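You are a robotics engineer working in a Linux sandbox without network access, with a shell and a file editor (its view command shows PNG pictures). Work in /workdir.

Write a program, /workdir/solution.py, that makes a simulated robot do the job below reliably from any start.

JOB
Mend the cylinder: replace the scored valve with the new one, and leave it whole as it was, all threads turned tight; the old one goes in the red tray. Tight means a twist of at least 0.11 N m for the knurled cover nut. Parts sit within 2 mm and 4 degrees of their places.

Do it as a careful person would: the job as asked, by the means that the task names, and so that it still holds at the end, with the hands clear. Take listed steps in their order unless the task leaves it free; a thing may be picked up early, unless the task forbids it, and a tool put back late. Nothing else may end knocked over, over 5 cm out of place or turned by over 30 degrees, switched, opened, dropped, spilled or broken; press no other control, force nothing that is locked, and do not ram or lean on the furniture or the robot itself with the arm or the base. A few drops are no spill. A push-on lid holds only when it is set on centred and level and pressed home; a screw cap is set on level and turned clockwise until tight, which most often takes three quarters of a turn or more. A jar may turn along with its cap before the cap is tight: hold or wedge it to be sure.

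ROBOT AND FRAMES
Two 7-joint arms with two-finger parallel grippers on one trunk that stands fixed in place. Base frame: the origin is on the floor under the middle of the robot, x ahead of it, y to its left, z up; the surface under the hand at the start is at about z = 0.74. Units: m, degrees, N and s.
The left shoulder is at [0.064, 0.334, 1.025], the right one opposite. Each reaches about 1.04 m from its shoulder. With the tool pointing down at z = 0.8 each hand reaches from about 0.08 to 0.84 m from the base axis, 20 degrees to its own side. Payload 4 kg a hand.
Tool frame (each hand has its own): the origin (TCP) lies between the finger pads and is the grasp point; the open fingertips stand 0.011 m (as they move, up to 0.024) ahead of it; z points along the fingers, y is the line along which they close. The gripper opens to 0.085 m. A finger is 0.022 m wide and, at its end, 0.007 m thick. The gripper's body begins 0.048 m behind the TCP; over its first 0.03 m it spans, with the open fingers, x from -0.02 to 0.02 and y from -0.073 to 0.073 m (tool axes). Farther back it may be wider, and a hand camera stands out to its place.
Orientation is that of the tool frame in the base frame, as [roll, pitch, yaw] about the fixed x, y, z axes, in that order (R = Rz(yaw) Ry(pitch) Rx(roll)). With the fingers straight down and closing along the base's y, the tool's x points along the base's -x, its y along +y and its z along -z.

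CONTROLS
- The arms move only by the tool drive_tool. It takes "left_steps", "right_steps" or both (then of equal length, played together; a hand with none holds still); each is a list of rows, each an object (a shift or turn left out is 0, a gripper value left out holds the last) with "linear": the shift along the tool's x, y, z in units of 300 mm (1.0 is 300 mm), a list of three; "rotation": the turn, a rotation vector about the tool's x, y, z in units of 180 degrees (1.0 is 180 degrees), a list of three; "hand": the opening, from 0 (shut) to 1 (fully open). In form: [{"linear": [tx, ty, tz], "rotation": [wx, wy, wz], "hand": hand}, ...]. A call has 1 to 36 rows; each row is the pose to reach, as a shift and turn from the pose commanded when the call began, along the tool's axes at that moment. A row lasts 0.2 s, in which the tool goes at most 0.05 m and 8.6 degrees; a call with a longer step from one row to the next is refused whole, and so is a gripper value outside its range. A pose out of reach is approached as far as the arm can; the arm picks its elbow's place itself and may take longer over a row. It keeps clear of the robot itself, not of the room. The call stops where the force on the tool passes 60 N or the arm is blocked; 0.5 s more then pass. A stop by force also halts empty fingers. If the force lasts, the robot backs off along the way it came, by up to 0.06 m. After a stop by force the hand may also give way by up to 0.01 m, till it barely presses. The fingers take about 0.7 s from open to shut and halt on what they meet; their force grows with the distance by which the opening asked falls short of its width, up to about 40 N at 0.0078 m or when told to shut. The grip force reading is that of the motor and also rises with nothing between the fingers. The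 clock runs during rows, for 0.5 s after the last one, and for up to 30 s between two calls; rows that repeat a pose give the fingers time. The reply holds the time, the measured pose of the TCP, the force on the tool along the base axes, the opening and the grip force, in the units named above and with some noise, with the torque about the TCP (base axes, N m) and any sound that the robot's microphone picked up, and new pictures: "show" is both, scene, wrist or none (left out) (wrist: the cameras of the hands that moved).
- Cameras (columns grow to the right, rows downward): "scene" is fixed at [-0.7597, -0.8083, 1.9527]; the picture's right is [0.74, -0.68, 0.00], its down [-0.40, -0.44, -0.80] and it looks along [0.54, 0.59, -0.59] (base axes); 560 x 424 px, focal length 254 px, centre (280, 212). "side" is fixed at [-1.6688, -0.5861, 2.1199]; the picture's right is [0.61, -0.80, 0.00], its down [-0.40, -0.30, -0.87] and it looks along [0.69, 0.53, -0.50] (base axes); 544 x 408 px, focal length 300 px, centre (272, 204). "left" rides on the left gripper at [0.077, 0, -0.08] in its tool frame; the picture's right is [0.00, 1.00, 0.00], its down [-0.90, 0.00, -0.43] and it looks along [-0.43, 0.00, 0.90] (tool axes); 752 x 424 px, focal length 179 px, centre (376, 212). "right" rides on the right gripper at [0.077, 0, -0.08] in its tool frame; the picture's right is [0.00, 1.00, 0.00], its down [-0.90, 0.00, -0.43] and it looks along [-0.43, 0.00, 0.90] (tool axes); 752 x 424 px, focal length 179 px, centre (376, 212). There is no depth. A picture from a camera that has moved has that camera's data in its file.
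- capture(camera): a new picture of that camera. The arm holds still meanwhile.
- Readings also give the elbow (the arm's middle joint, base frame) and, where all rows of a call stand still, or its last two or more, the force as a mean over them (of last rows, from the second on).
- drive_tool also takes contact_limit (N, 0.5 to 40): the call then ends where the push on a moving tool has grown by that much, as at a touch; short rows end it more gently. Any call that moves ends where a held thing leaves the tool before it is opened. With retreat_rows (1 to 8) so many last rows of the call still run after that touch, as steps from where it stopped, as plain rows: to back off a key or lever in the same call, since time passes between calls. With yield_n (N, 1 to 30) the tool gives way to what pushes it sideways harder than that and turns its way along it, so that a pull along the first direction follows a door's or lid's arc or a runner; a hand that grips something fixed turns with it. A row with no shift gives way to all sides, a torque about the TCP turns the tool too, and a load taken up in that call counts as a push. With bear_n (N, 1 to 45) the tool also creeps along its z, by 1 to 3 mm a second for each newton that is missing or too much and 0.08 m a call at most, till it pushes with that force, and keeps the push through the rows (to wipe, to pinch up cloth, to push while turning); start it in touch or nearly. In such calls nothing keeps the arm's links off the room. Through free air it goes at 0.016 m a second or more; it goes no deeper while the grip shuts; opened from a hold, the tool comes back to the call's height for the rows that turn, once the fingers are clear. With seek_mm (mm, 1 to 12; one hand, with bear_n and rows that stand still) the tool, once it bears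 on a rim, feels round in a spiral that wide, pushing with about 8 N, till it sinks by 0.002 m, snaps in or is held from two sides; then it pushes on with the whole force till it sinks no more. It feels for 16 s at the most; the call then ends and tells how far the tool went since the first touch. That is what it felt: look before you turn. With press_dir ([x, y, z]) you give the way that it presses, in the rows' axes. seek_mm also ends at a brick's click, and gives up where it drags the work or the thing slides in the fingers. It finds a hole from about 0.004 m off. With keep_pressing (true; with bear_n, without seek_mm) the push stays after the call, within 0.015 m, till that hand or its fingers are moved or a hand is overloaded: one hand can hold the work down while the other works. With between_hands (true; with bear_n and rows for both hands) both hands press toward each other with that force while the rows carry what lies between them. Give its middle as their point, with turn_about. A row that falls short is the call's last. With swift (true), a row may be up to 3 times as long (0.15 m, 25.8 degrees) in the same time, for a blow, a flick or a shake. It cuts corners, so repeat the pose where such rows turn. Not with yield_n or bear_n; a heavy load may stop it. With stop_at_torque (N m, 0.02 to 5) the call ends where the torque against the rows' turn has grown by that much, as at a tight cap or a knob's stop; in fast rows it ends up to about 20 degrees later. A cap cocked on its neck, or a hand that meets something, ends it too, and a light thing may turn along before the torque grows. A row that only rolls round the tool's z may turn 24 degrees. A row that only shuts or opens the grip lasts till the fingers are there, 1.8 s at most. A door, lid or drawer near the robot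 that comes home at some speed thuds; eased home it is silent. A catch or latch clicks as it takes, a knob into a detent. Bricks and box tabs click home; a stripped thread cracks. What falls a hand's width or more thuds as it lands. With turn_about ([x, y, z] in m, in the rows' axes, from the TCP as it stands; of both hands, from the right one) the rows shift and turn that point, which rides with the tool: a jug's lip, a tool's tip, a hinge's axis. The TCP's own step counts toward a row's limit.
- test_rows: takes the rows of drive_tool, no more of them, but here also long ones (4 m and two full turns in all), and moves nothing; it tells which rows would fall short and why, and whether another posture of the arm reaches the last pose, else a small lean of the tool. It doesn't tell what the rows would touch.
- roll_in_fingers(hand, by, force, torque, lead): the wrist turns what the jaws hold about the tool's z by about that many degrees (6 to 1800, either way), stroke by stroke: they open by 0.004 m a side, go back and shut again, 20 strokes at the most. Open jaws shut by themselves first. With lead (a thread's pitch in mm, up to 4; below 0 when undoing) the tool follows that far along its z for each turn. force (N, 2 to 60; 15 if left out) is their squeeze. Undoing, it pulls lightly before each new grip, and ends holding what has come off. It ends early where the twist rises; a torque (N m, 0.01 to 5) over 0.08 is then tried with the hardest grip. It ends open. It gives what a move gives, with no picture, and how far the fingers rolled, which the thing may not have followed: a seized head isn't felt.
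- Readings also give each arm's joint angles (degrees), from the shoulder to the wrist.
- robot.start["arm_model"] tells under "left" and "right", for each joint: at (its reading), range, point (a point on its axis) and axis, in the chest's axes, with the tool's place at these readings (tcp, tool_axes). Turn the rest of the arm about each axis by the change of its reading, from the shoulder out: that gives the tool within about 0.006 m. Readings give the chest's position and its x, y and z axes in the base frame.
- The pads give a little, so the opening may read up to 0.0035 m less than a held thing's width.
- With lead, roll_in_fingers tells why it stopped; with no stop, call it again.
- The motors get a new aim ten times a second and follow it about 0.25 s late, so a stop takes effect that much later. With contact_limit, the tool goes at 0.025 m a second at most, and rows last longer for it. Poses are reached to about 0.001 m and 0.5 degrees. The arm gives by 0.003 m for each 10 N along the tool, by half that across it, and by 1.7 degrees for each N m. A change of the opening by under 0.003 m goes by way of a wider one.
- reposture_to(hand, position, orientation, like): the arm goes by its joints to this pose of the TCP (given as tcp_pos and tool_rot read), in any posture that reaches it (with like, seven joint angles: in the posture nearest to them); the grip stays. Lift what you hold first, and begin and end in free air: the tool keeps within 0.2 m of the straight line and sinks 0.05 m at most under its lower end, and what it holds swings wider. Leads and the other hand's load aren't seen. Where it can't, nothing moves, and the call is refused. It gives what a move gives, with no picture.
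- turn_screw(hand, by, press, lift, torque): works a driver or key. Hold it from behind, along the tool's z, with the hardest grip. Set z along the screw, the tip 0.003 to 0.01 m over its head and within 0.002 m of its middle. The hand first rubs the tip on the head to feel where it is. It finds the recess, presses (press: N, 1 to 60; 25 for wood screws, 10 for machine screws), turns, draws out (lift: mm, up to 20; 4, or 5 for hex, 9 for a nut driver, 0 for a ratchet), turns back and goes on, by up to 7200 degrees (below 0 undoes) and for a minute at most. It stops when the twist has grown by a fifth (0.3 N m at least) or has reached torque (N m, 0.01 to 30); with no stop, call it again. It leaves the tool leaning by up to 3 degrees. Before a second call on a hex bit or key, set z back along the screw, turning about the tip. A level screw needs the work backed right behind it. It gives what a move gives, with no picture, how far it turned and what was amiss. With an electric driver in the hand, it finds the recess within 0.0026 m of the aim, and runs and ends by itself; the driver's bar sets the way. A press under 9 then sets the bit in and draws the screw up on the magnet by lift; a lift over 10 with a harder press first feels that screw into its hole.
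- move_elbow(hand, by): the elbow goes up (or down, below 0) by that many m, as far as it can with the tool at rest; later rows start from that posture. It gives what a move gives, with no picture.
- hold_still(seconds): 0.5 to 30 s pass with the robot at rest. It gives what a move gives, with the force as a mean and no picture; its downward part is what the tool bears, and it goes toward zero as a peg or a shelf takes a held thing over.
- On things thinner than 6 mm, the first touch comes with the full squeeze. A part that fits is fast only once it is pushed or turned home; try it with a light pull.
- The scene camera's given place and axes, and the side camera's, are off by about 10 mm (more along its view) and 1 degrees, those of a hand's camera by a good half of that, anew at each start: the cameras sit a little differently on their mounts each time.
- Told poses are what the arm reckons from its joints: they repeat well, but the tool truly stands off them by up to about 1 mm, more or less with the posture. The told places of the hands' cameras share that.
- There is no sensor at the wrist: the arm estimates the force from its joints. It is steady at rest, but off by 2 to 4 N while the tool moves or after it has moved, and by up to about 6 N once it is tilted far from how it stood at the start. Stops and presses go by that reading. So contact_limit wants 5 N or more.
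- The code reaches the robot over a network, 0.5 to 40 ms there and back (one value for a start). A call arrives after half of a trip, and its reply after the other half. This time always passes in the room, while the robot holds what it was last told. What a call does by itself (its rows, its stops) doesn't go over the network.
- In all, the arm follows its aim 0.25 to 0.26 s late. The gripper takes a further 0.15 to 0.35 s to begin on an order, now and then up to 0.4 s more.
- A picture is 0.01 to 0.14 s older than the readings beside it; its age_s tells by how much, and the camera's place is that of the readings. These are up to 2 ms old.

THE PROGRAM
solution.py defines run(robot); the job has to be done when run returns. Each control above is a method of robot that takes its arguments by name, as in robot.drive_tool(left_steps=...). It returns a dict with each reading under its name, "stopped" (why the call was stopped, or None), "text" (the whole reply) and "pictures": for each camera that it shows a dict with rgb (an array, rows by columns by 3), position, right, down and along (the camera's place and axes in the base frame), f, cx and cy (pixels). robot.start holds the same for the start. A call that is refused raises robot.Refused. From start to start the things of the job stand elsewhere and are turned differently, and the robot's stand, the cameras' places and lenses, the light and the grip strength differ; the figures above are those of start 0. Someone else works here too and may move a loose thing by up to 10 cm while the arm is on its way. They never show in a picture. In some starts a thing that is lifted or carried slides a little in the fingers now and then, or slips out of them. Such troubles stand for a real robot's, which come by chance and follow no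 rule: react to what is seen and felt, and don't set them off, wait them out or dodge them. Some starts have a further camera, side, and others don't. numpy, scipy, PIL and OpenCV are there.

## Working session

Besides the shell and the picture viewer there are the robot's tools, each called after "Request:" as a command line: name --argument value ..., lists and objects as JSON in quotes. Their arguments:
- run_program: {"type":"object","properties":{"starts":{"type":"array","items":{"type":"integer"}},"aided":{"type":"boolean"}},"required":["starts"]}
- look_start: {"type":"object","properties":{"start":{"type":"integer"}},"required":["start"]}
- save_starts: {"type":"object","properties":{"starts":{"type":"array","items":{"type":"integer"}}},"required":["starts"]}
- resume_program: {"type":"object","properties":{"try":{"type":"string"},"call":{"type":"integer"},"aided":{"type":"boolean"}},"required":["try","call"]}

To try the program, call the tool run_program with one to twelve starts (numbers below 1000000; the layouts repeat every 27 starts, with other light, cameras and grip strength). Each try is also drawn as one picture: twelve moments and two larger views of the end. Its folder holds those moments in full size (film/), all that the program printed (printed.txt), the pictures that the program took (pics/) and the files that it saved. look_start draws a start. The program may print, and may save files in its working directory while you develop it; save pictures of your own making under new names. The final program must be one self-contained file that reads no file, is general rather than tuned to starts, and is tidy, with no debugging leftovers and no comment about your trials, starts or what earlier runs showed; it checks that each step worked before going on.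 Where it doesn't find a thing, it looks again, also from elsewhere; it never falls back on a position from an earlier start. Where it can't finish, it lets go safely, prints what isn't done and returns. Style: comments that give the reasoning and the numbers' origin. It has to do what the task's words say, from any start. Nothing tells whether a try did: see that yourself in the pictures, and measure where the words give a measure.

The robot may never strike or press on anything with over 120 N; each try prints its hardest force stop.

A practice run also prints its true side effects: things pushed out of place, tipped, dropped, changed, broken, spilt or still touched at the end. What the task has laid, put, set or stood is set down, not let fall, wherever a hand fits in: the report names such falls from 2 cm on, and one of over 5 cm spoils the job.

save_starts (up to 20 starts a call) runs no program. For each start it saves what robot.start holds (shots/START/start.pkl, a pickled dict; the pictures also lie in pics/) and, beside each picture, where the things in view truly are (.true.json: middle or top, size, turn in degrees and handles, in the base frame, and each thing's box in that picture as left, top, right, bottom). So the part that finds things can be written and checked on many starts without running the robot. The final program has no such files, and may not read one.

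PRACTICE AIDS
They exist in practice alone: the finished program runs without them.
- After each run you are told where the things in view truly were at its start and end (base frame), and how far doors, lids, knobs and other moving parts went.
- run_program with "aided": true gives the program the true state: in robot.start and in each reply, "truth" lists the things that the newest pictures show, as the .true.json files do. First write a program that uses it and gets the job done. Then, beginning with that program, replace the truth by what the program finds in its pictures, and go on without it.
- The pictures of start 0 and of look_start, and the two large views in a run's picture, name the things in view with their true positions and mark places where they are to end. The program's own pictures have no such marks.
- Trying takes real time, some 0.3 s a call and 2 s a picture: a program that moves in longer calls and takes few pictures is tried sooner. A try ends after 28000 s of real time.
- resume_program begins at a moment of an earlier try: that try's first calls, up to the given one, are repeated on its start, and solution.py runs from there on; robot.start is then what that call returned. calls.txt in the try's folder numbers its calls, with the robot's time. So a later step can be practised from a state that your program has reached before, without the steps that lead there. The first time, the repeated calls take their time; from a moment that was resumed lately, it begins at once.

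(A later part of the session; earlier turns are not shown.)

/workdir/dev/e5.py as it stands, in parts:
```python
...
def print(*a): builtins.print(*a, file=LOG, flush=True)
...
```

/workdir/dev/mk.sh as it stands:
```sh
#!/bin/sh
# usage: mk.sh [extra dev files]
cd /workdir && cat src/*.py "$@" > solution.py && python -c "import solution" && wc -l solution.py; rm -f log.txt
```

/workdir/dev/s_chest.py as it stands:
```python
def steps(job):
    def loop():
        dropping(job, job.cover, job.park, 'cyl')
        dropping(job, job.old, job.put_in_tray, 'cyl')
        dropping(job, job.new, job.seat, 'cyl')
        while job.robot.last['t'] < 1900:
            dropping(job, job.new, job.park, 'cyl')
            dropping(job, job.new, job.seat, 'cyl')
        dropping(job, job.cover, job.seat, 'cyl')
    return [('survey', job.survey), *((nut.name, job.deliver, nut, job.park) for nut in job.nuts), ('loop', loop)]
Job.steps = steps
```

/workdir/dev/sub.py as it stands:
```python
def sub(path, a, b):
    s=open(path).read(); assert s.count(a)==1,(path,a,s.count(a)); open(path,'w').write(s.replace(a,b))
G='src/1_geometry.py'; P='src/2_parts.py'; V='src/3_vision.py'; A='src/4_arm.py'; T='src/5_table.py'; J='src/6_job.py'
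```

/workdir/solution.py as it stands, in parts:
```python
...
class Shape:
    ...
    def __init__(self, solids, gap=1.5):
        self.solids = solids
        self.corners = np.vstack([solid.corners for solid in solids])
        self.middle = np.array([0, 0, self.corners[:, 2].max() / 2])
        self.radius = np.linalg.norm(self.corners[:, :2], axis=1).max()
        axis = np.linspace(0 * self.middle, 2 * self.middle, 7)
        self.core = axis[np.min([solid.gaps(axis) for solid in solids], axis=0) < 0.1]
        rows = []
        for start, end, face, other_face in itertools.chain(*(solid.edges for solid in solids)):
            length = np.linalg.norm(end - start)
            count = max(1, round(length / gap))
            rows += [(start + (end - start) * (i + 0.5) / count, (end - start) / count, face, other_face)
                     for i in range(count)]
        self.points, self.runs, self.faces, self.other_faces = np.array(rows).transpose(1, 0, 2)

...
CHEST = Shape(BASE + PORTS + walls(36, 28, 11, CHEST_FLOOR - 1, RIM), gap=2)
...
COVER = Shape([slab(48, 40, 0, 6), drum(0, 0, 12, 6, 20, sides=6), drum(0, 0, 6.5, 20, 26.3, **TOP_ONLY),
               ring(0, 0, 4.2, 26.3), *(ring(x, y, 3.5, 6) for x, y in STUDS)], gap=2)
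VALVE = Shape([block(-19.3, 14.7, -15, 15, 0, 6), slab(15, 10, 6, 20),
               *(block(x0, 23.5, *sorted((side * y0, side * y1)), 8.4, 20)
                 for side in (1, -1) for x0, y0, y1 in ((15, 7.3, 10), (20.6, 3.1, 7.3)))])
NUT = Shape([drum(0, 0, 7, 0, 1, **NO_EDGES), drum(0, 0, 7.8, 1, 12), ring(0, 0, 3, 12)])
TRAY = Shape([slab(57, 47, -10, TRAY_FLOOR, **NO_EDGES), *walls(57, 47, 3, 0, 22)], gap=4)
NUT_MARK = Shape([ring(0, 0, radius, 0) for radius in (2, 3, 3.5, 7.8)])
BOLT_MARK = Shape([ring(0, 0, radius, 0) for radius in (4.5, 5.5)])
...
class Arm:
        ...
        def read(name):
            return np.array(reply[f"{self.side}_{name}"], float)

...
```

Request:
run_program --starts '[0,1,3,4,6,7,8,9,10,11,15,21]' --aided true

```text
start 0: the program ran to its end; ended at 83 s after 53 calls; force stops 0; side effects: none; picture: runs/025_start0/film.png
truly, at the start (base frame, m): new valve middle [0.555, -0.319, 0.75], turned -166.0 degrees; steam chest cover middle [0.55, -0.47, 0.847], turned -90.0 degrees; knurled cover nut middle [0.517, -0.428, 0.846], turned -90.0 degrees; knurled cover nut middle [0.584, -0.428, 0.846], turned -90.0 degrees; knurled cover nut middle [0.517, -0.511, 0.846], turned -90.0 degrees; knurled cover nut middle [0.584, -0.511, 0.846], turned -90.0 degrees; worn tray top [0.521, -0.608, 0.744], turned 180.0 degrees; red tray middle [0.521, -0.608, 0.751], turned 180.0 degrees; ashpan middle [0.531, -0.104, 0.766], turned -90.0 degrees
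truly, at the end (base frame, m): new valve middle [0.555, -0.319, 0.75], turned -166.0 degrees; steam chest cover middle [0.55, -0.47, 0.847], turned -90.0 degrees; knurled cover nut middle [0.517, -0.428, 0.846], turned -90.0 degrees; knurled cover nut middle [0.584, -0.428, 0.846], turned -90.0 degrees; knurled cover nut middle [0.517, -0.511, 0.846], turned -90.0 degrees; knurled cover nut middle [0.584, -0.511, 0.846], turned -90.0 degrees; worn tray top [0.521, -0.608, 0.744], turned 180.0 degrees; red tray middle [0.521, -0.608, 0.751], turned 180.0 degrees; firebar middle [0.474, 0.3, 0.761], turned -90.0 degrees; firebar middle [0.496, 0.3, 0.761], turned -90.0 degrees; firebar middle [0.518, 0.3, 0.761], turned -90.0 degrees; firebar middle [0.54, 0.3, 0.761], turned -90.0 degrees; firebar middle [0.562, 0.3, 0.761], turned -90.0 degrees; firebar rest middle [0.551, 0.3, 0.752], turned -90.0 degrees; damper middle [0.661, 0.172, 0.754], turned -90.0 degrees
Stopped: the red tray isn't to be found. Not done: survey; nut 1; nut 2; nut 3; nut 4; loop.

start 1: the program ran to its end; ended at 89 s after 61 calls; force stops 0; side effects: none; picture: runs/025_start1/film.png
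truly, at the start (base frame, m): new valve middle [0.638, -0.381, 0.75], turned -145.0 degrees; steam chest cover middle [0.6, -0.52, 0.847], turned -90.0 degrees; knurled cover nut middle [0.566, -0.478, 0.846], turned -90.0 degrees; knurled cover nut middle [0.633, -0.479, 0.846], turned -90.0 degrees; knurled cover nut middle [0.567, -0.561, 0.846], turned -90.0 degrees; knurled cover nut middle [0.634, -0.562, 0.846], turned -90.0 degrees; worn tray top [0.474, -0.549, 0.744], turned -169.0 degrees; red tray middle [0.474, -0.549, 0.751], turned -169.0 degrees; steam chest leaflet middle [0.81, -0.527, 0.873], turned -86.0 degrees
truly, at the end (base frame, m): new valve middle [0.638, -0.381, 0.75], turned -145.0 degrees; steam chest cover middle [0.6, -0.52, 0.847], turned -90.0 degrees; knurled cover nut middle [0.566, -0.478, 0.846], turned -90.0 degrees; knurled cover nut middle [0.633, -0.479, 0.846], turned -90.0 degrees; knurled cover nut middle [0.567, -0.561, 0.846], turned -90.0 degrees; knurled cover nut middle [0.634, -0.562, 0.846], turned -90.0 degrees; worn tray top [0.474, -0.549, 0.744], turned -169.0 degrees; red tray middle [0.474, -0.549, 0.751], turned -169.0 degrees; firebar middle [0.524, 0.25, 0.761], turned -90.0 degrees; firebar middle [0.546, 0.25, 0.761], turned -90.0 degrees; firebar middle [0.568, 0.25, 0.761], turned -90.0 degrees; firebar middle [0.59, 0.25, 0.761], turned -90.0 degrees; firebar middle [0.612, 0.25, 0.761], turned -90.0 degrees; firebar rest middle [0.601, 0.25, 0.752], turned -90.0 degrees
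Stopped: the red tray isn't to be found. Not done: survey; nut 1; nut 2; nut 3; nut 4; loop.

start 3: the program ran to its end; ended at 83 s after 54 calls; force stops 0; side effects: none; picture: runs/025_start3/film.png
truly, at the start (base frame, m): new valve middle [0.532, -0.282, 0.75], turned -38.0 degrees; steam chest cover middle [0.55, -0.47, 0.847], turned -90.0 degrees; knurled cover nut middle [0.517, -0.428, 0.846], turned -90.0 degrees; knurled cover nut middle [0.584, -0.428, 0.846], turned -90.0 degrees; knurled cover nut middle [0.517, -0.511, 0.846], turned -90.0 degrees; knurled cover nut middle [0.584, -0.511, 0.846], turned -90.0 degrees; worn tray top [0.431, -0.475, 0.744], turned -87.0 degrees; ashpan middle [0.531, -0.104, 0.766], turned -90.0 degrees; copper fire ring middle [0.683, -0.1, 0.752], turned -90.0 degrees; red tray middle [0.431, -0.475, 0.751], turned -87.0 degrees; steel fire arch middle [0.666, 0.078, 0.763], turned 0.0 degrees; damper middle [0.661, 0.172, 0.754], turned -90.0 degrees; steam chest leaflet middle [0.806, -0.523, 0.873], turned -74.0 degrees; grate leaflet middle [0.885, 0.1, 0.873], turned -90.0 degrees
truly, at the end (base frame, m): new valve middle [0.532, -0.282, 0.75], turned -38.0 degrees; steam chest cover middle [0.55, -0.47, 0.847], turned -90.0 degrees; knurled cover nut middle [0.517, -0.428, 0.846], turned -90.0 degrees; knurled cover nut middle [0.584, -0.428, 0.846], turned -90.0 degrees; knurled cover nut middle [0.517, -0.511, 0.846], turned -90.0 degrees; knurled cover nut middle [0.584, -0.511, 0.846], turned -90.0 degrees; worn tray top [0.431, -0.475, 0.744], turned -87.0 degrees; firebar middle [0.474, 0.3, 0.761], turned -90.0 degrees; firebar middle [0.496, 0.3, 0.761], turned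 -90.0 degrees; red tray middle [0.431, -0.475, 0.751], turned -87.0 degrees; firebar middle [0.518, 0.3, 0.761], turned -90.0 degrees; firebar middle [0.54, 0.3, 0.761], turned -90.0 degrees; firebar middle [0.562, 0.3, 0.761], turned -90.0 degrees; firebar rest middle [0.551, 0.3, 0.752], turned -90.0 degrees; damper middle [0.661, 0.172, 0.754], turned -90.0 degrees
Stopped: the red tray isn't to be found. Not done: survey; nut 1; nut 2; nut 3; nut 4; loop.

start 4: the program ran to its end; ended at 92 s after 62 calls; force stops 0; side effects: none; picture: runs/025_start4/film.png
truly, at the start (base frame, m): new valve middle [0.654, -0.315, 0.75], turned 71.0 degrees; steam chest cover middle [0.55, -0.47, 0.847], turned -90.0 degrees; knurled cover nut middle [0.517, -0.428, 0.846], turned -90.0 degrees; knurled cover nut middle [0.584, -0.428, 0.846], turned -90.0 degrees; knurled cover nut middle [0.517, -0.511, 0.846], turned -90.0 degrees; knurled cover nut middle [0.584, -0.511, 0.846], turned -90.0 degrees; worn tray top [0.523, -0.606, 0.744], turned -177.0 degrees; ashpan middle [0.531, -0.104, 0.766], turned -90.0 degrees; red tray middle [0.523, -0.606, 0.751], turned -177.0 degrees; copper fire ring middle [0.683, -0.1, 0.752], turned -90.0 degrees; steel fire arch middle [0.666, 0.078, 0.763], turned 0.0 degrees
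truly, at the end (base frame, m): new valve middle [0.654, -0.315, 0.75], turned 71.0 degrees; steam chest cover middle [0.55, -0.47, 0.847], turned -90.0 degrees; knurled cover nut middle [0.517, -0.428, 0.846], turned -90.0 degrees; knurled cover nut middle [0.584, -0.428, 0.846], turned -90.0 degrees; knurled cover nut middle [0.517, -0.511, 0.846], turned -90.0 degrees; knurled cover nut middle [0.584, -0.511, 0.846], turned -90.0 degrees; worn tray top [0.523, -0.606, 0.744], turned -177.0 degrees; red tray middle [0.523, -0.606, 0.751], turned -177.0 degrees; firebar middle [0.474, 0.3, 0.761], turned -90.0 degrees; firebar middle [0.496, 0.3, 0.761], turned -90.0 degrees; firebar middle [0.518, 0.3, 0.761], turned -90.0 degrees; firebar middle [0.54, 0.3, 0.761], turned -90.0 degrees; firebar middle [0.562, 0.3, 0.761], turned -90.0 degrees; firebar rest middle [0.551, 0.3, 0.752], turned -90.0 degrees; damper middle [0.661, 0.172, 0.754], turned -90.0 degrees
Stopped: the red tray isn't to be found. Not done: survey; nut 1; nut 2; nut 3; nut 4; loop.

start 6: the program ran to its end; ended at 95 s after 65 calls; force stops 0; side effects: none; picture: runs/025_start6/film.png
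truly, at the start (base frame, m): new valve middle [0.406, -0.558, 0.75], turned -174.0 degrees; steam chest cover middle [0.6, -0.47, 0.847], turned -90.0 degrees; knurled cover nut middle [0.567, -0.428, 0.846], turned -90.0 degrees; knurled cover nut middle [0.634, -0.428, 0.846], turned -90.0 degrees; knurled cover nut middle [0.567, -0.511, 0.846], turned -90.0 degrees; knurled cover nut middle [0.634, -0.511, 0.846], turned -90.0 degrees; worn tray top [0.627, -0.605, 0.744], turned -165.0 degrees; red tray middle [0.627, -0.605, 0.751], turned -165.0 degrees; ashpan middle [0.581, -0.104, 0.766], turned -90.0 degrees; steam chest leaflet middle [0.848, -0.452, 0.873], turned -86.0 degrees
truly, at the end (base frame, m): new valve middle [0.406, -0.558, 0.75], turned -174.0 degrees; steam chest cover middle [0.6, -0.47, 0.847], turned -90.0 degrees; knurled cover nut middle [0.567, -0.428, 0.846], turned -90.0 degrees; knurled cover nut middle [0.634, -0.428, 0.846], turned -90.0 degrees; knurled cover nut middle [0.567, -0.511, 0.846], turned -90.0 degrees; knurled cover nut middle [0.634, -0.511, 0.846], turned -90.0 degrees; worn tray top [0.627, -0.605, 0.744], turned -165.0 degrees; red tray middle [0.627, -0.605, 0.751], turned -165.0 degrees; firebar middle [0.524, 0.3, 0.761], turned -90.0 degrees; firebar middle [0.546, 0.3, 0.761], turned -90.0 degrees; firebar middle [0.568, 0.3, 0.761], turned -90.0 degrees; firebar middle [0.59, 0.3, 0.761], turned -90.0 degrees; firebar middle [0.612, 0.3, 0.761], turned -90.0 degrees; firebar rest middle [0.601, 0.3, 0.752], turned -90.0 degrees
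Stopped: the red tray isn't to be found. Not done: survey; nut 1; nut 2; nut 3; nut 4; loop.

start 7: the program ran to its end; ended at 88 s after 57 calls; force stops 0; side effects: none; picture: runs/025_start7/film.png
truly, at the start (base frame, m): new valve middle [0.501, -0.343, 0.75], turned 32.0 degrees; steam chest cover middle [0.55, -0.47, 0.847], turned -90.0 degrees; knurled cover nut middle [0.516, -0.428, 0.846], turned -90.0 degrees; knurled cover nut middle [0.583, -0.429, 0.846], turned -90.0 degrees; knurled cover nut middle [0.517, -0.511, 0.846], turned -90.0 degrees; knurled cover nut middle [0.584, -0.512, 0.846], turned -90.0 degrees; worn tray top [0.477, -0.595, 0.744], turned 149.0 degrees; ashpan middle [0.531, -0.104, 0.766], turned -90.0 degrees; copper fire ring middle [0.683, -0.1, 0.752], turned -90.0 degrees; steel fire arch middle [0.666, 0.078, 0.763], turned 0.0 degrees; red tray middle [0.477, -0.595, 0.751], turned 149.0 degrees; damper middle [0.661, 0.171, 0.754], turned -90.0 degrees; grate leaflet middle [0.885, 0.1, 0.873], turned -90.0 degrees
truly, at the end (base frame, m): new valve middle [0.501, -0.343, 0.75], turned 32.0 degrees; steam chest cover middle [0.55, -0.47, 0.847], turned -90.0 degrees; knurled cover nut middle [0.516, -0.428, 0.846], turned -90.0 degrees; knurled cover nut middle [0.583, -0.429, 0.846], turned -90.0 degrees; knurled cover nut middle [0.517, -0.511, 0.846], turned -90.0 degrees; knurled cover nut middle [0.584, -0.512, 0.846], turned -90.0 degrees; worn tray top [0.477, -0.595, 0.744], turned 149.0 degrees; red tray middle [0.477, -0.595, 0.751], turned 149.0 degrees; firebar middle [0.474, 0.3, 0.761], turned -90.0 degrees; firebar middle [0.496, 0.3, 0.761], turned -90.0 degrees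; firebar middle [0.518, 0.3, 0.761], turned -90.0 degrees; firebar middle [0.54, 0.3, 0.761], turned -90.0 degrees; firebar middle [0.562, 0.3, 0.761], turned -90.0 degrees; firebar rest middle [0.551, 0.3, 0.752], turned -90.0 degrees; damper middle [0.661, 0.171, 0.754], turned -90.0 degrees
Stopped: the red tray isn't to be found. Not done: survey; nut 1; nut 2; nut 3; nut 4; loop.

start 8: the program ran to its end; ended at 86 s after 56 calls; force stops 0; side effects: none; picture: runs/025_start8/film.png
truly, at the start (base frame, m): new valve middle [0.644, -0.336, 0.75], turned -136.0 degrees; steam chest cover middle [0.65, -0.47, 0.847], turned -90.0 degrees; knurled cover nut middle [0.617, -0.428, 0.846], turned -90.0 degrees; knurled cover nut middle [0.684, -0.428, 0.846], turned -90.0 degrees; knurled cover nut middle [0.617, -0.511, 0.846], turned -90.0 degrees; knurled cover nut middle [0.684, -0.511, 0.846], turned -90.0 degrees; worn tray top [0.645, -0.645, 0.744], turned -90.0 degrees; red tray middle [0.645, -0.645, 0.751], turned -90.0 degrees; ashpan middle [0.631, -0.104, 0.766], turned -90.0 degrees
truly, at the end (base frame, m): new valve middle [0.644, -0.336, 0.75], turned -136.0 degrees; steam chest cover middle [0.65, -0.47, 0.847], turned -90.0 degrees; knurled cover nut middle [0.617, -0.428, 0.846], turned -90.0 degrees; knurled cover nut middle [0.684, -0.428, 0.846], turned -90.0 degrees; knurled cover nut middle [0.617, -0.511, 0.846], turned -90.0 degrees; knurled cover nut middle [0.684, -0.511, 0.846], turned -90.0 degrees; worn tray top [0.645, -0.645, 0.744], turned -90.0 degrees; red tray middle [0.645, -0.645, 0.751], turned -90.0 degrees; firebar middle [0.574, 0.3, 0.761], turned -90.0 degrees; firebar middle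 [0.596, 0.3, 0.761], turned -90.0 degrees; firebar middle [0.618, 0.3, 0.761], turned -90.0 degrees; firebar middle [0.64, 0.3, 0.761], turned -90.0 degrees; firebar middle [0.662, 0.3, 0.761], turned -90.0 degrees; firebar rest middle [0.651, 0.3, 0.752], turned -90.0 degrees
Stopped: the red tray isn't to be found. Not done: survey; nut 1; nut 2; nut 3; nut 4; loop.

start 9: the program ran to its end; ended at 88 s after 59 calls; force stops 0; side effects: none; picture: runs/025_start9/film.png
truly, at the start (base frame, m): new valve middle [0.39, -0.331, 0.75], turned 42.0 degrees; steam chest cover middle [0.55, -0.47, 0.847], turned -90.0 degrees; knurled cover nut middle [0.516, -0.428, 0.846], turned -90.0 degrees; knurled cover nut middle [0.583, -0.429, 0.846], turned -90.0 degrees; knurled cover nut middle [0.517, -0.511, 0.846], turned -90.0 degrees; knurled cover nut middle [0.584, -0.512, 0.846], turned -90.0 degrees; worn tray top [0.545, -0.645, 0.744], turned -90.0 degrees; red tray middle [0.545, -0.645, 0.751], turned -90.0 degrees; ashpan middle [0.531, -0.104, 0.766], turned -90.0 degrees
truly, at the end (base frame, m): new valve middle [0.39, -0.331, 0.75], turned 42.0 degrees; steam chest cover middle [0.55, -0.47, 0.847], turned -90.0 degrees; knurled cover nut middle [0.516, -0.428, 0.846], turned -90.0 degrees; knurled cover nut middle [0.583, -0.429, 0.846], turned -90.0 degrees; knurled cover nut middle [0.517, -0.511, 0.846], turned -90.0 degrees; knurled cover nut middle [0.584, -0.512, 0.846], turned -90.0 degrees; worn tray top [0.545, -0.645, 0.744], turned -90.0 degrees; red tray middle [0.545, -0.645, 0.751], turned -90.0 degrees; firebar middle [0.474, 0.3, 0.761], turned -90.0 degrees; firebar middle [0.496, 0.3, 0.761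], turned -90.0 degrees; firebar middle [0.518, 0.3, 0.761], turned -90.0 degrees; firebar middle [0.54, 0.3, 0.761], turned -90.0 degrees; firebar middle [0.562, 0.3, 0.761], turned -90.0 degrees; firebar rest middle [0.551, 0.3, 0.752], turned -90.0 degrees; damper middle [0.661, 0.171, 0.754], turned -90.0 degrees
Stopped: the red tray isn't to be found. Not done: survey; nut 1; nut 2; nut 3; nut 4; loop.

start 10: the program ran to its end; ended at 92 s after 60 calls; force stops 0; side effects: none; picture: runs/025_start10/film.png
truly, at the start (base frame, m): new valve middle [0.568, -0.314, 0.75], turned 12.0 degrees; steam chest cover middle [0.55, -0.47, 0.847], turned -90.0 degrees; knurled cover nut middle [0.517, -0.428, 0.846], turned -90.0 degrees; knurled cover nut middle [0.584, -0.428, 0.846], turned -90.0 degrees; knurled cover nut middle [0.517, -0.511, 0.846], turned -90.0 degrees; knurled cover nut middle [0.584, -0.511, 0.846], turned -90.0 degrees; worn tray top [0.545, -0.645, 0.744], turned -90.0 degrees; ashpan middle [0.531, -0.104, 0.766], turned -90.0 degrees
truly, at the end (base frame, m): new valve middle [0.568, -0.314, 0.75], turned 12.0 degrees; steam chest cover middle [0.55, -0.47, 0.847], turned -90.0 degrees; knurled cover nut middle [0.517, -0.428, 0.846], turned -90.0 degrees; knurled cover nut middle [0.584, -0.428, 0.846], turned -90.0 degrees; knurled cover nut middle [0.517, -0.511, 0.846], turned -90.0 degrees; knurled cover nut middle [0.584, -0.511, 0.846], turned -90.0 degrees; worn tray top [0.545, -0.645, 0.744], turned -90.0 degrees; red tray middle [0.545, -0.645, 0.751], turned -90.0 degrees; firebar middle [0.474, 0.3, 0.761], turned -90.0 degrees; firebar middle [0.496, 0.3, 0.761], turned -90.0 degrees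; firebar middle [0.518, 0.3, 0.761], turned -90.0 degrees; firebar middle [0.54, 0.3, 0.761], turned -90.0 degrees; firebar middle [0.562, 0.3, 0.761], turned -90.0 degrees; firebar rest middle [0.551, 0.3, 0.752], turned -90.0 degrees; damper middle [0.661, 0.172, 0.754], turned -90.0 degrees
Stopped: the red tray isn't to be found. Not done: survey; nut 1; nut 2; nut 3; nut 4; loop.

start 11: the program ran to its end; ended at 100 s after 69 calls; force stops 0; side effects: none; picture: runs/025_start11/film.png
truly, at the start (base frame, m): new valve middle [0.32, -0.547, 0.75], turned 50.0 degrees; steam chest cover middle [0.55, -0.47, 0.847], turned -90.0 degrees; knurled cover nut middle [0.517, -0.428, 0.846], turned -90.0 degrees; knurled cover nut middle [0.584, -0.428, 0.846], turned -90.0 degrees; knurled cover nut middle [0.517, -0.511, 0.846], turned -90.0 degrees; knurled cover nut middle [0.584, -0.511, 0.846], turned -90.0 degrees; worn tray top [0.682, -0.523, 0.744], turned -10.0 degrees; ashpan middle [0.531, -0.104, 0.766], turned -90.0 degrees
truly, at the end (base frame, m): new valve middle [0.32, -0.547, 0.75], turned 50.0 degrees; steam chest cover middle [0.55, -0.47, 0.847], turned -90.0 degrees; knurled cover nut middle [0.517, -0.428, 0.846], turned -90.0 degrees; knurled cover nut middle [0.584, -0.428, 0.846], turned -90.0 degrees; knurled cover nut middle [0.517, -0.511, 0.846], turned -90.0 degrees; knurled cover nut middle [0.584, -0.511, 0.846], turned -90.0 degrees; worn tray top [0.682, -0.523, 0.744], turned -10.0 degrees; firebar middle [0.474, 0.3, 0.761], turned -90.0 degrees; firebar middle [0.496, 0.3, 0.761], turned -90.0 degrees; firebar middle [0.518, 0.3, 0.761], turned -90.0 degrees; firebar middle [0.54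, 0.3, 0.761], turned -90.0 degrees; firebar middle [0.562, 0.3, 0.761], turned -90.0 degrees; firebar rest middle [0.551, 0.3, 0.752], turned -90.0 degrees; damper middle [0.661, 0.172, 0.754], turned -90.0 degrees; red tray middle [0.682, -0.523, 0.751], turned -10.0 degrees
Stopped: the red tray isn't to be found. Not done: survey; nut 1; nut 2; nut 3; nut 4; loop.

start 15: the program ran to its end; ended at 84 s after 55 calls; force stops 0; side effects: none; picture: runs/025_start15/film.png
truly, at the start (base frame, m): new valve middle [0.461, -0.298, 0.75], turned -91.0 degrees; steam chest cover middle [0.55, -0.47, 0.847], turned -90.0 degrees; knurled cover nut middle [0.516, -0.428, 0.846], turned -90.0 degrees; knurled cover nut middle [0.583, -0.429, 0.846], turned -90.0 degrees; knurled cover nut middle [0.517, -0.511, 0.846], turned -90.0 degrees; knurled cover nut middle [0.584, -0.512, 0.846], turned -90.0 degrees; worn tray top [0.424, -0.528, 0.744], turned 12.0 degrees; red tray middle [0.424, -0.528, 0.751], turned 12.0 degrees; ashpan middle [0.531, -0.104, 0.766], turned -90.0 degrees
truly, at the end (base frame, m): new valve middle [0.461, -0.298, 0.75], turned -91.0 degrees; steam chest cover middle [0.55, -0.47, 0.847], turned -90.0 degrees; knurled cover nut middle [0.516, -0.428, 0.846], turned -90.0 degrees; knurled cover nut middle [0.583, -0.429, 0.846], turned -90.0 degrees; knurled cover nut middle [0.517, -0.511, 0.846], turned -90.0 degrees; knurled cover nut middle [0.584, -0.512, 0.846], turned -90.0 degrees; worn tray top [0.424, -0.528, 0.744], turned 12.0 degrees; red tray middle [0.424, -0.528, 0.751], turned 12.0 degrees; firebar middle [0.474, 0.3, 0.761], turned -90.0 degrees; firebar middle [0.496, 0.3, 0.761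], turned -90.0 degrees; firebar middle [0.518, 0.3, 0.761], turned -90.0 degrees; firebar middle [0.54, 0.3, 0.761], turned -90.0 degrees; firebar middle [0.562, 0.3, 0.761], turned -90.0 degrees; firebar rest middle [0.551, 0.3, 0.752], turned -90.0 degrees; damper middle [0.661, 0.171, 0.754], turned -90.0 degrees
Stopped: the red tray isn't to be found. Not done: survey; nut 1; nut 2; nut 3; nut 4; loop.

start 21: the program ran to its end; ended at 88 s after 58 calls; force stops 0; side effects: none; picture: runs/025_start21/film.png
truly, at the start (base frame, m): new valve middle [0.434, -0.305, 0.75], turned 18.0 degrees; steam chest cover middle [0.55, -0.47, 0.847], turned -90.0 degrees; knurled cover nut middle [0.516, -0.428, 0.846], turned -90.0 degrees; knurled cover nut middle [0.583, -0.429, 0.846], turned -90.0 degrees; knurled cover nut middle [0.517, -0.511, 0.846], turned -90.0 degrees; knurled cover nut middle [0.584, -0.512, 0.846], turned -90.0 degrees; worn tray top [0.415, -0.508, 0.744], turned -91.0 degrees; red tray middle [0.415, -0.508, 0.751], turned -91.0 degrees; steam chest leaflet middle [0.763, -0.604, 0.873], turned -85.0 degrees; ashpan middle [0.531, -0.104, 0.766], turned -90.0 degrees
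truly, at the end (base frame, m): new valve middle [0.434, -0.305, 0.75], turned 18.0 degrees; steam chest cover middle [0.55, -0.47, 0.847], turned -90.0 degrees; knurled cover nut middle [0.516, -0.428, 0.846], turned -90.0 degrees; knurled cover nut middle [0.583, -0.429, 0.846], turned -90.0 degrees; knurled cover nut middle [0.517, -0.511, 0.846], turned -90.0 degrees; knurled cover nut middle [0.584, -0.512, 0.846], turned -90.0 degrees; worn tray top [0.415, -0.508, 0.744], turned -91.0 degrees; red tray middle [0.415, -0.508, 0.751], turned -91.0 degrees; firebar middle [0.474, 0.3, 0.761], turned -90.0 degrees; firebar middle [0.496, 0.3, 0.761], turned -90.0 degrees; firebar middle [0.518, 0.3, 0.761], turned -90.0 degrees; firebar middle [0.54, 0.3, 0.761], turned -90.0 degrees; firebar middle [0.562, 0.3, 0.761], turned -90.0 degrees; firebar rest middle [0.551, 0.3, 0.752], turned -90.0 degrees; steam chest leaflet middle [0.763, -0.604, 0.873], turned -85.0 degrees; damper middle [0.661, 0.171, 0.754], turned -90.0 degrees
Stopped: the red tray isn't to be found. Not done: survey; nut 1; nut 2; nut 3; nut 4; loop.
```

```bash
cd /workdir && grep -m3 "match the red" runs/025_start0/log.txt | cut -c1-200; cat > /tmp/e.py <<'EOF'
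exec(open('dev/sub.py').read())
sub(G, """        self.corners = np.vstack([solid.corners for solid in solids])
""", """        # A thin floor is modelled down into the table, so that nothing seems to fit under it.
        self.corners = np.vstack([solid.corners[solid.corners[:, 2] >= 0] for solid in solids])
""")
EOF
python /tmp/e.py; dev/mk.sh dev/spy.py dev/drop.py dev/s_chest.py; cat dev/w1.py | head -40; python - <<'EOF'
import solution as S
for n in 'CYLINDER CHEST COVER VALVE NUT TRAY NUT_MARK BOLT_MARK'.split():
    s=getattr(S,n); print(n,len(s.corners),s.middle,round(s.radius,1),len(s.core),s.corners[:,2].min())
EOF
```

```text
   < match the red tray [V V V] [518.3, -613.3, 740.5] False False = [None 0.00] (0.2s)
   < match the red tray [V V V] [522.3, -609.3, 740.5] False False = [None 0.00] (0.2s)
   < match the red tray [V V V] [518.3, -609.3, 740.5] False False = [None 0.00] (0.2s)
1457 solution.py
exec(open('/workdir/dev/h.py').read())
ims=[]
for run,ns in (('014_start0',(300,307,331,335,345)),):
    for n in ns:
        v=ld(run,n); t=true(v,'knurled'); ims.append(overlay(v,[(None,t)],half=22,sc=7,mask=False))
import re
for run in ('014_start6','014_start17'):
    L=[l for l in open(f'/workdir/runs/{run}/log.txt') if 'capture' in l and re.search(r'knurled.*746.0\]',l)]
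    for l in L[:5]:
        n=int(re.search(r'#(\d+)',l)[1]); v=ld(run,n); v.name+=' '+l.split()[-1]; t=true(v,'knurled'); ims.append(overlay(v,[(None,t)],half=22,sc=7,mask=False))
sheet(ims,5)
CYLINDER 620 [ 0.  0. 56.] 100.1 6 0.0
CHEST 348 [ 0.  0. 47.] 100.1 5 0.0
COVER 260 [ 0.    0.   13.15] 62.5 7 0.0
VALVE 48 [ 0.  0. 10.] 25.5 7 0.0
NUT 120 [0. 0. 6.] 7.8 7 0.0
TRAY 36 [ 0.  0. 11.] 78.1 2 0.0
NUT_MARK 80 [0. 0. 0.] 7.8 7 0.0
BOLT_MARK 40 [0. 0. 0.] 5.5 7 0.0
```

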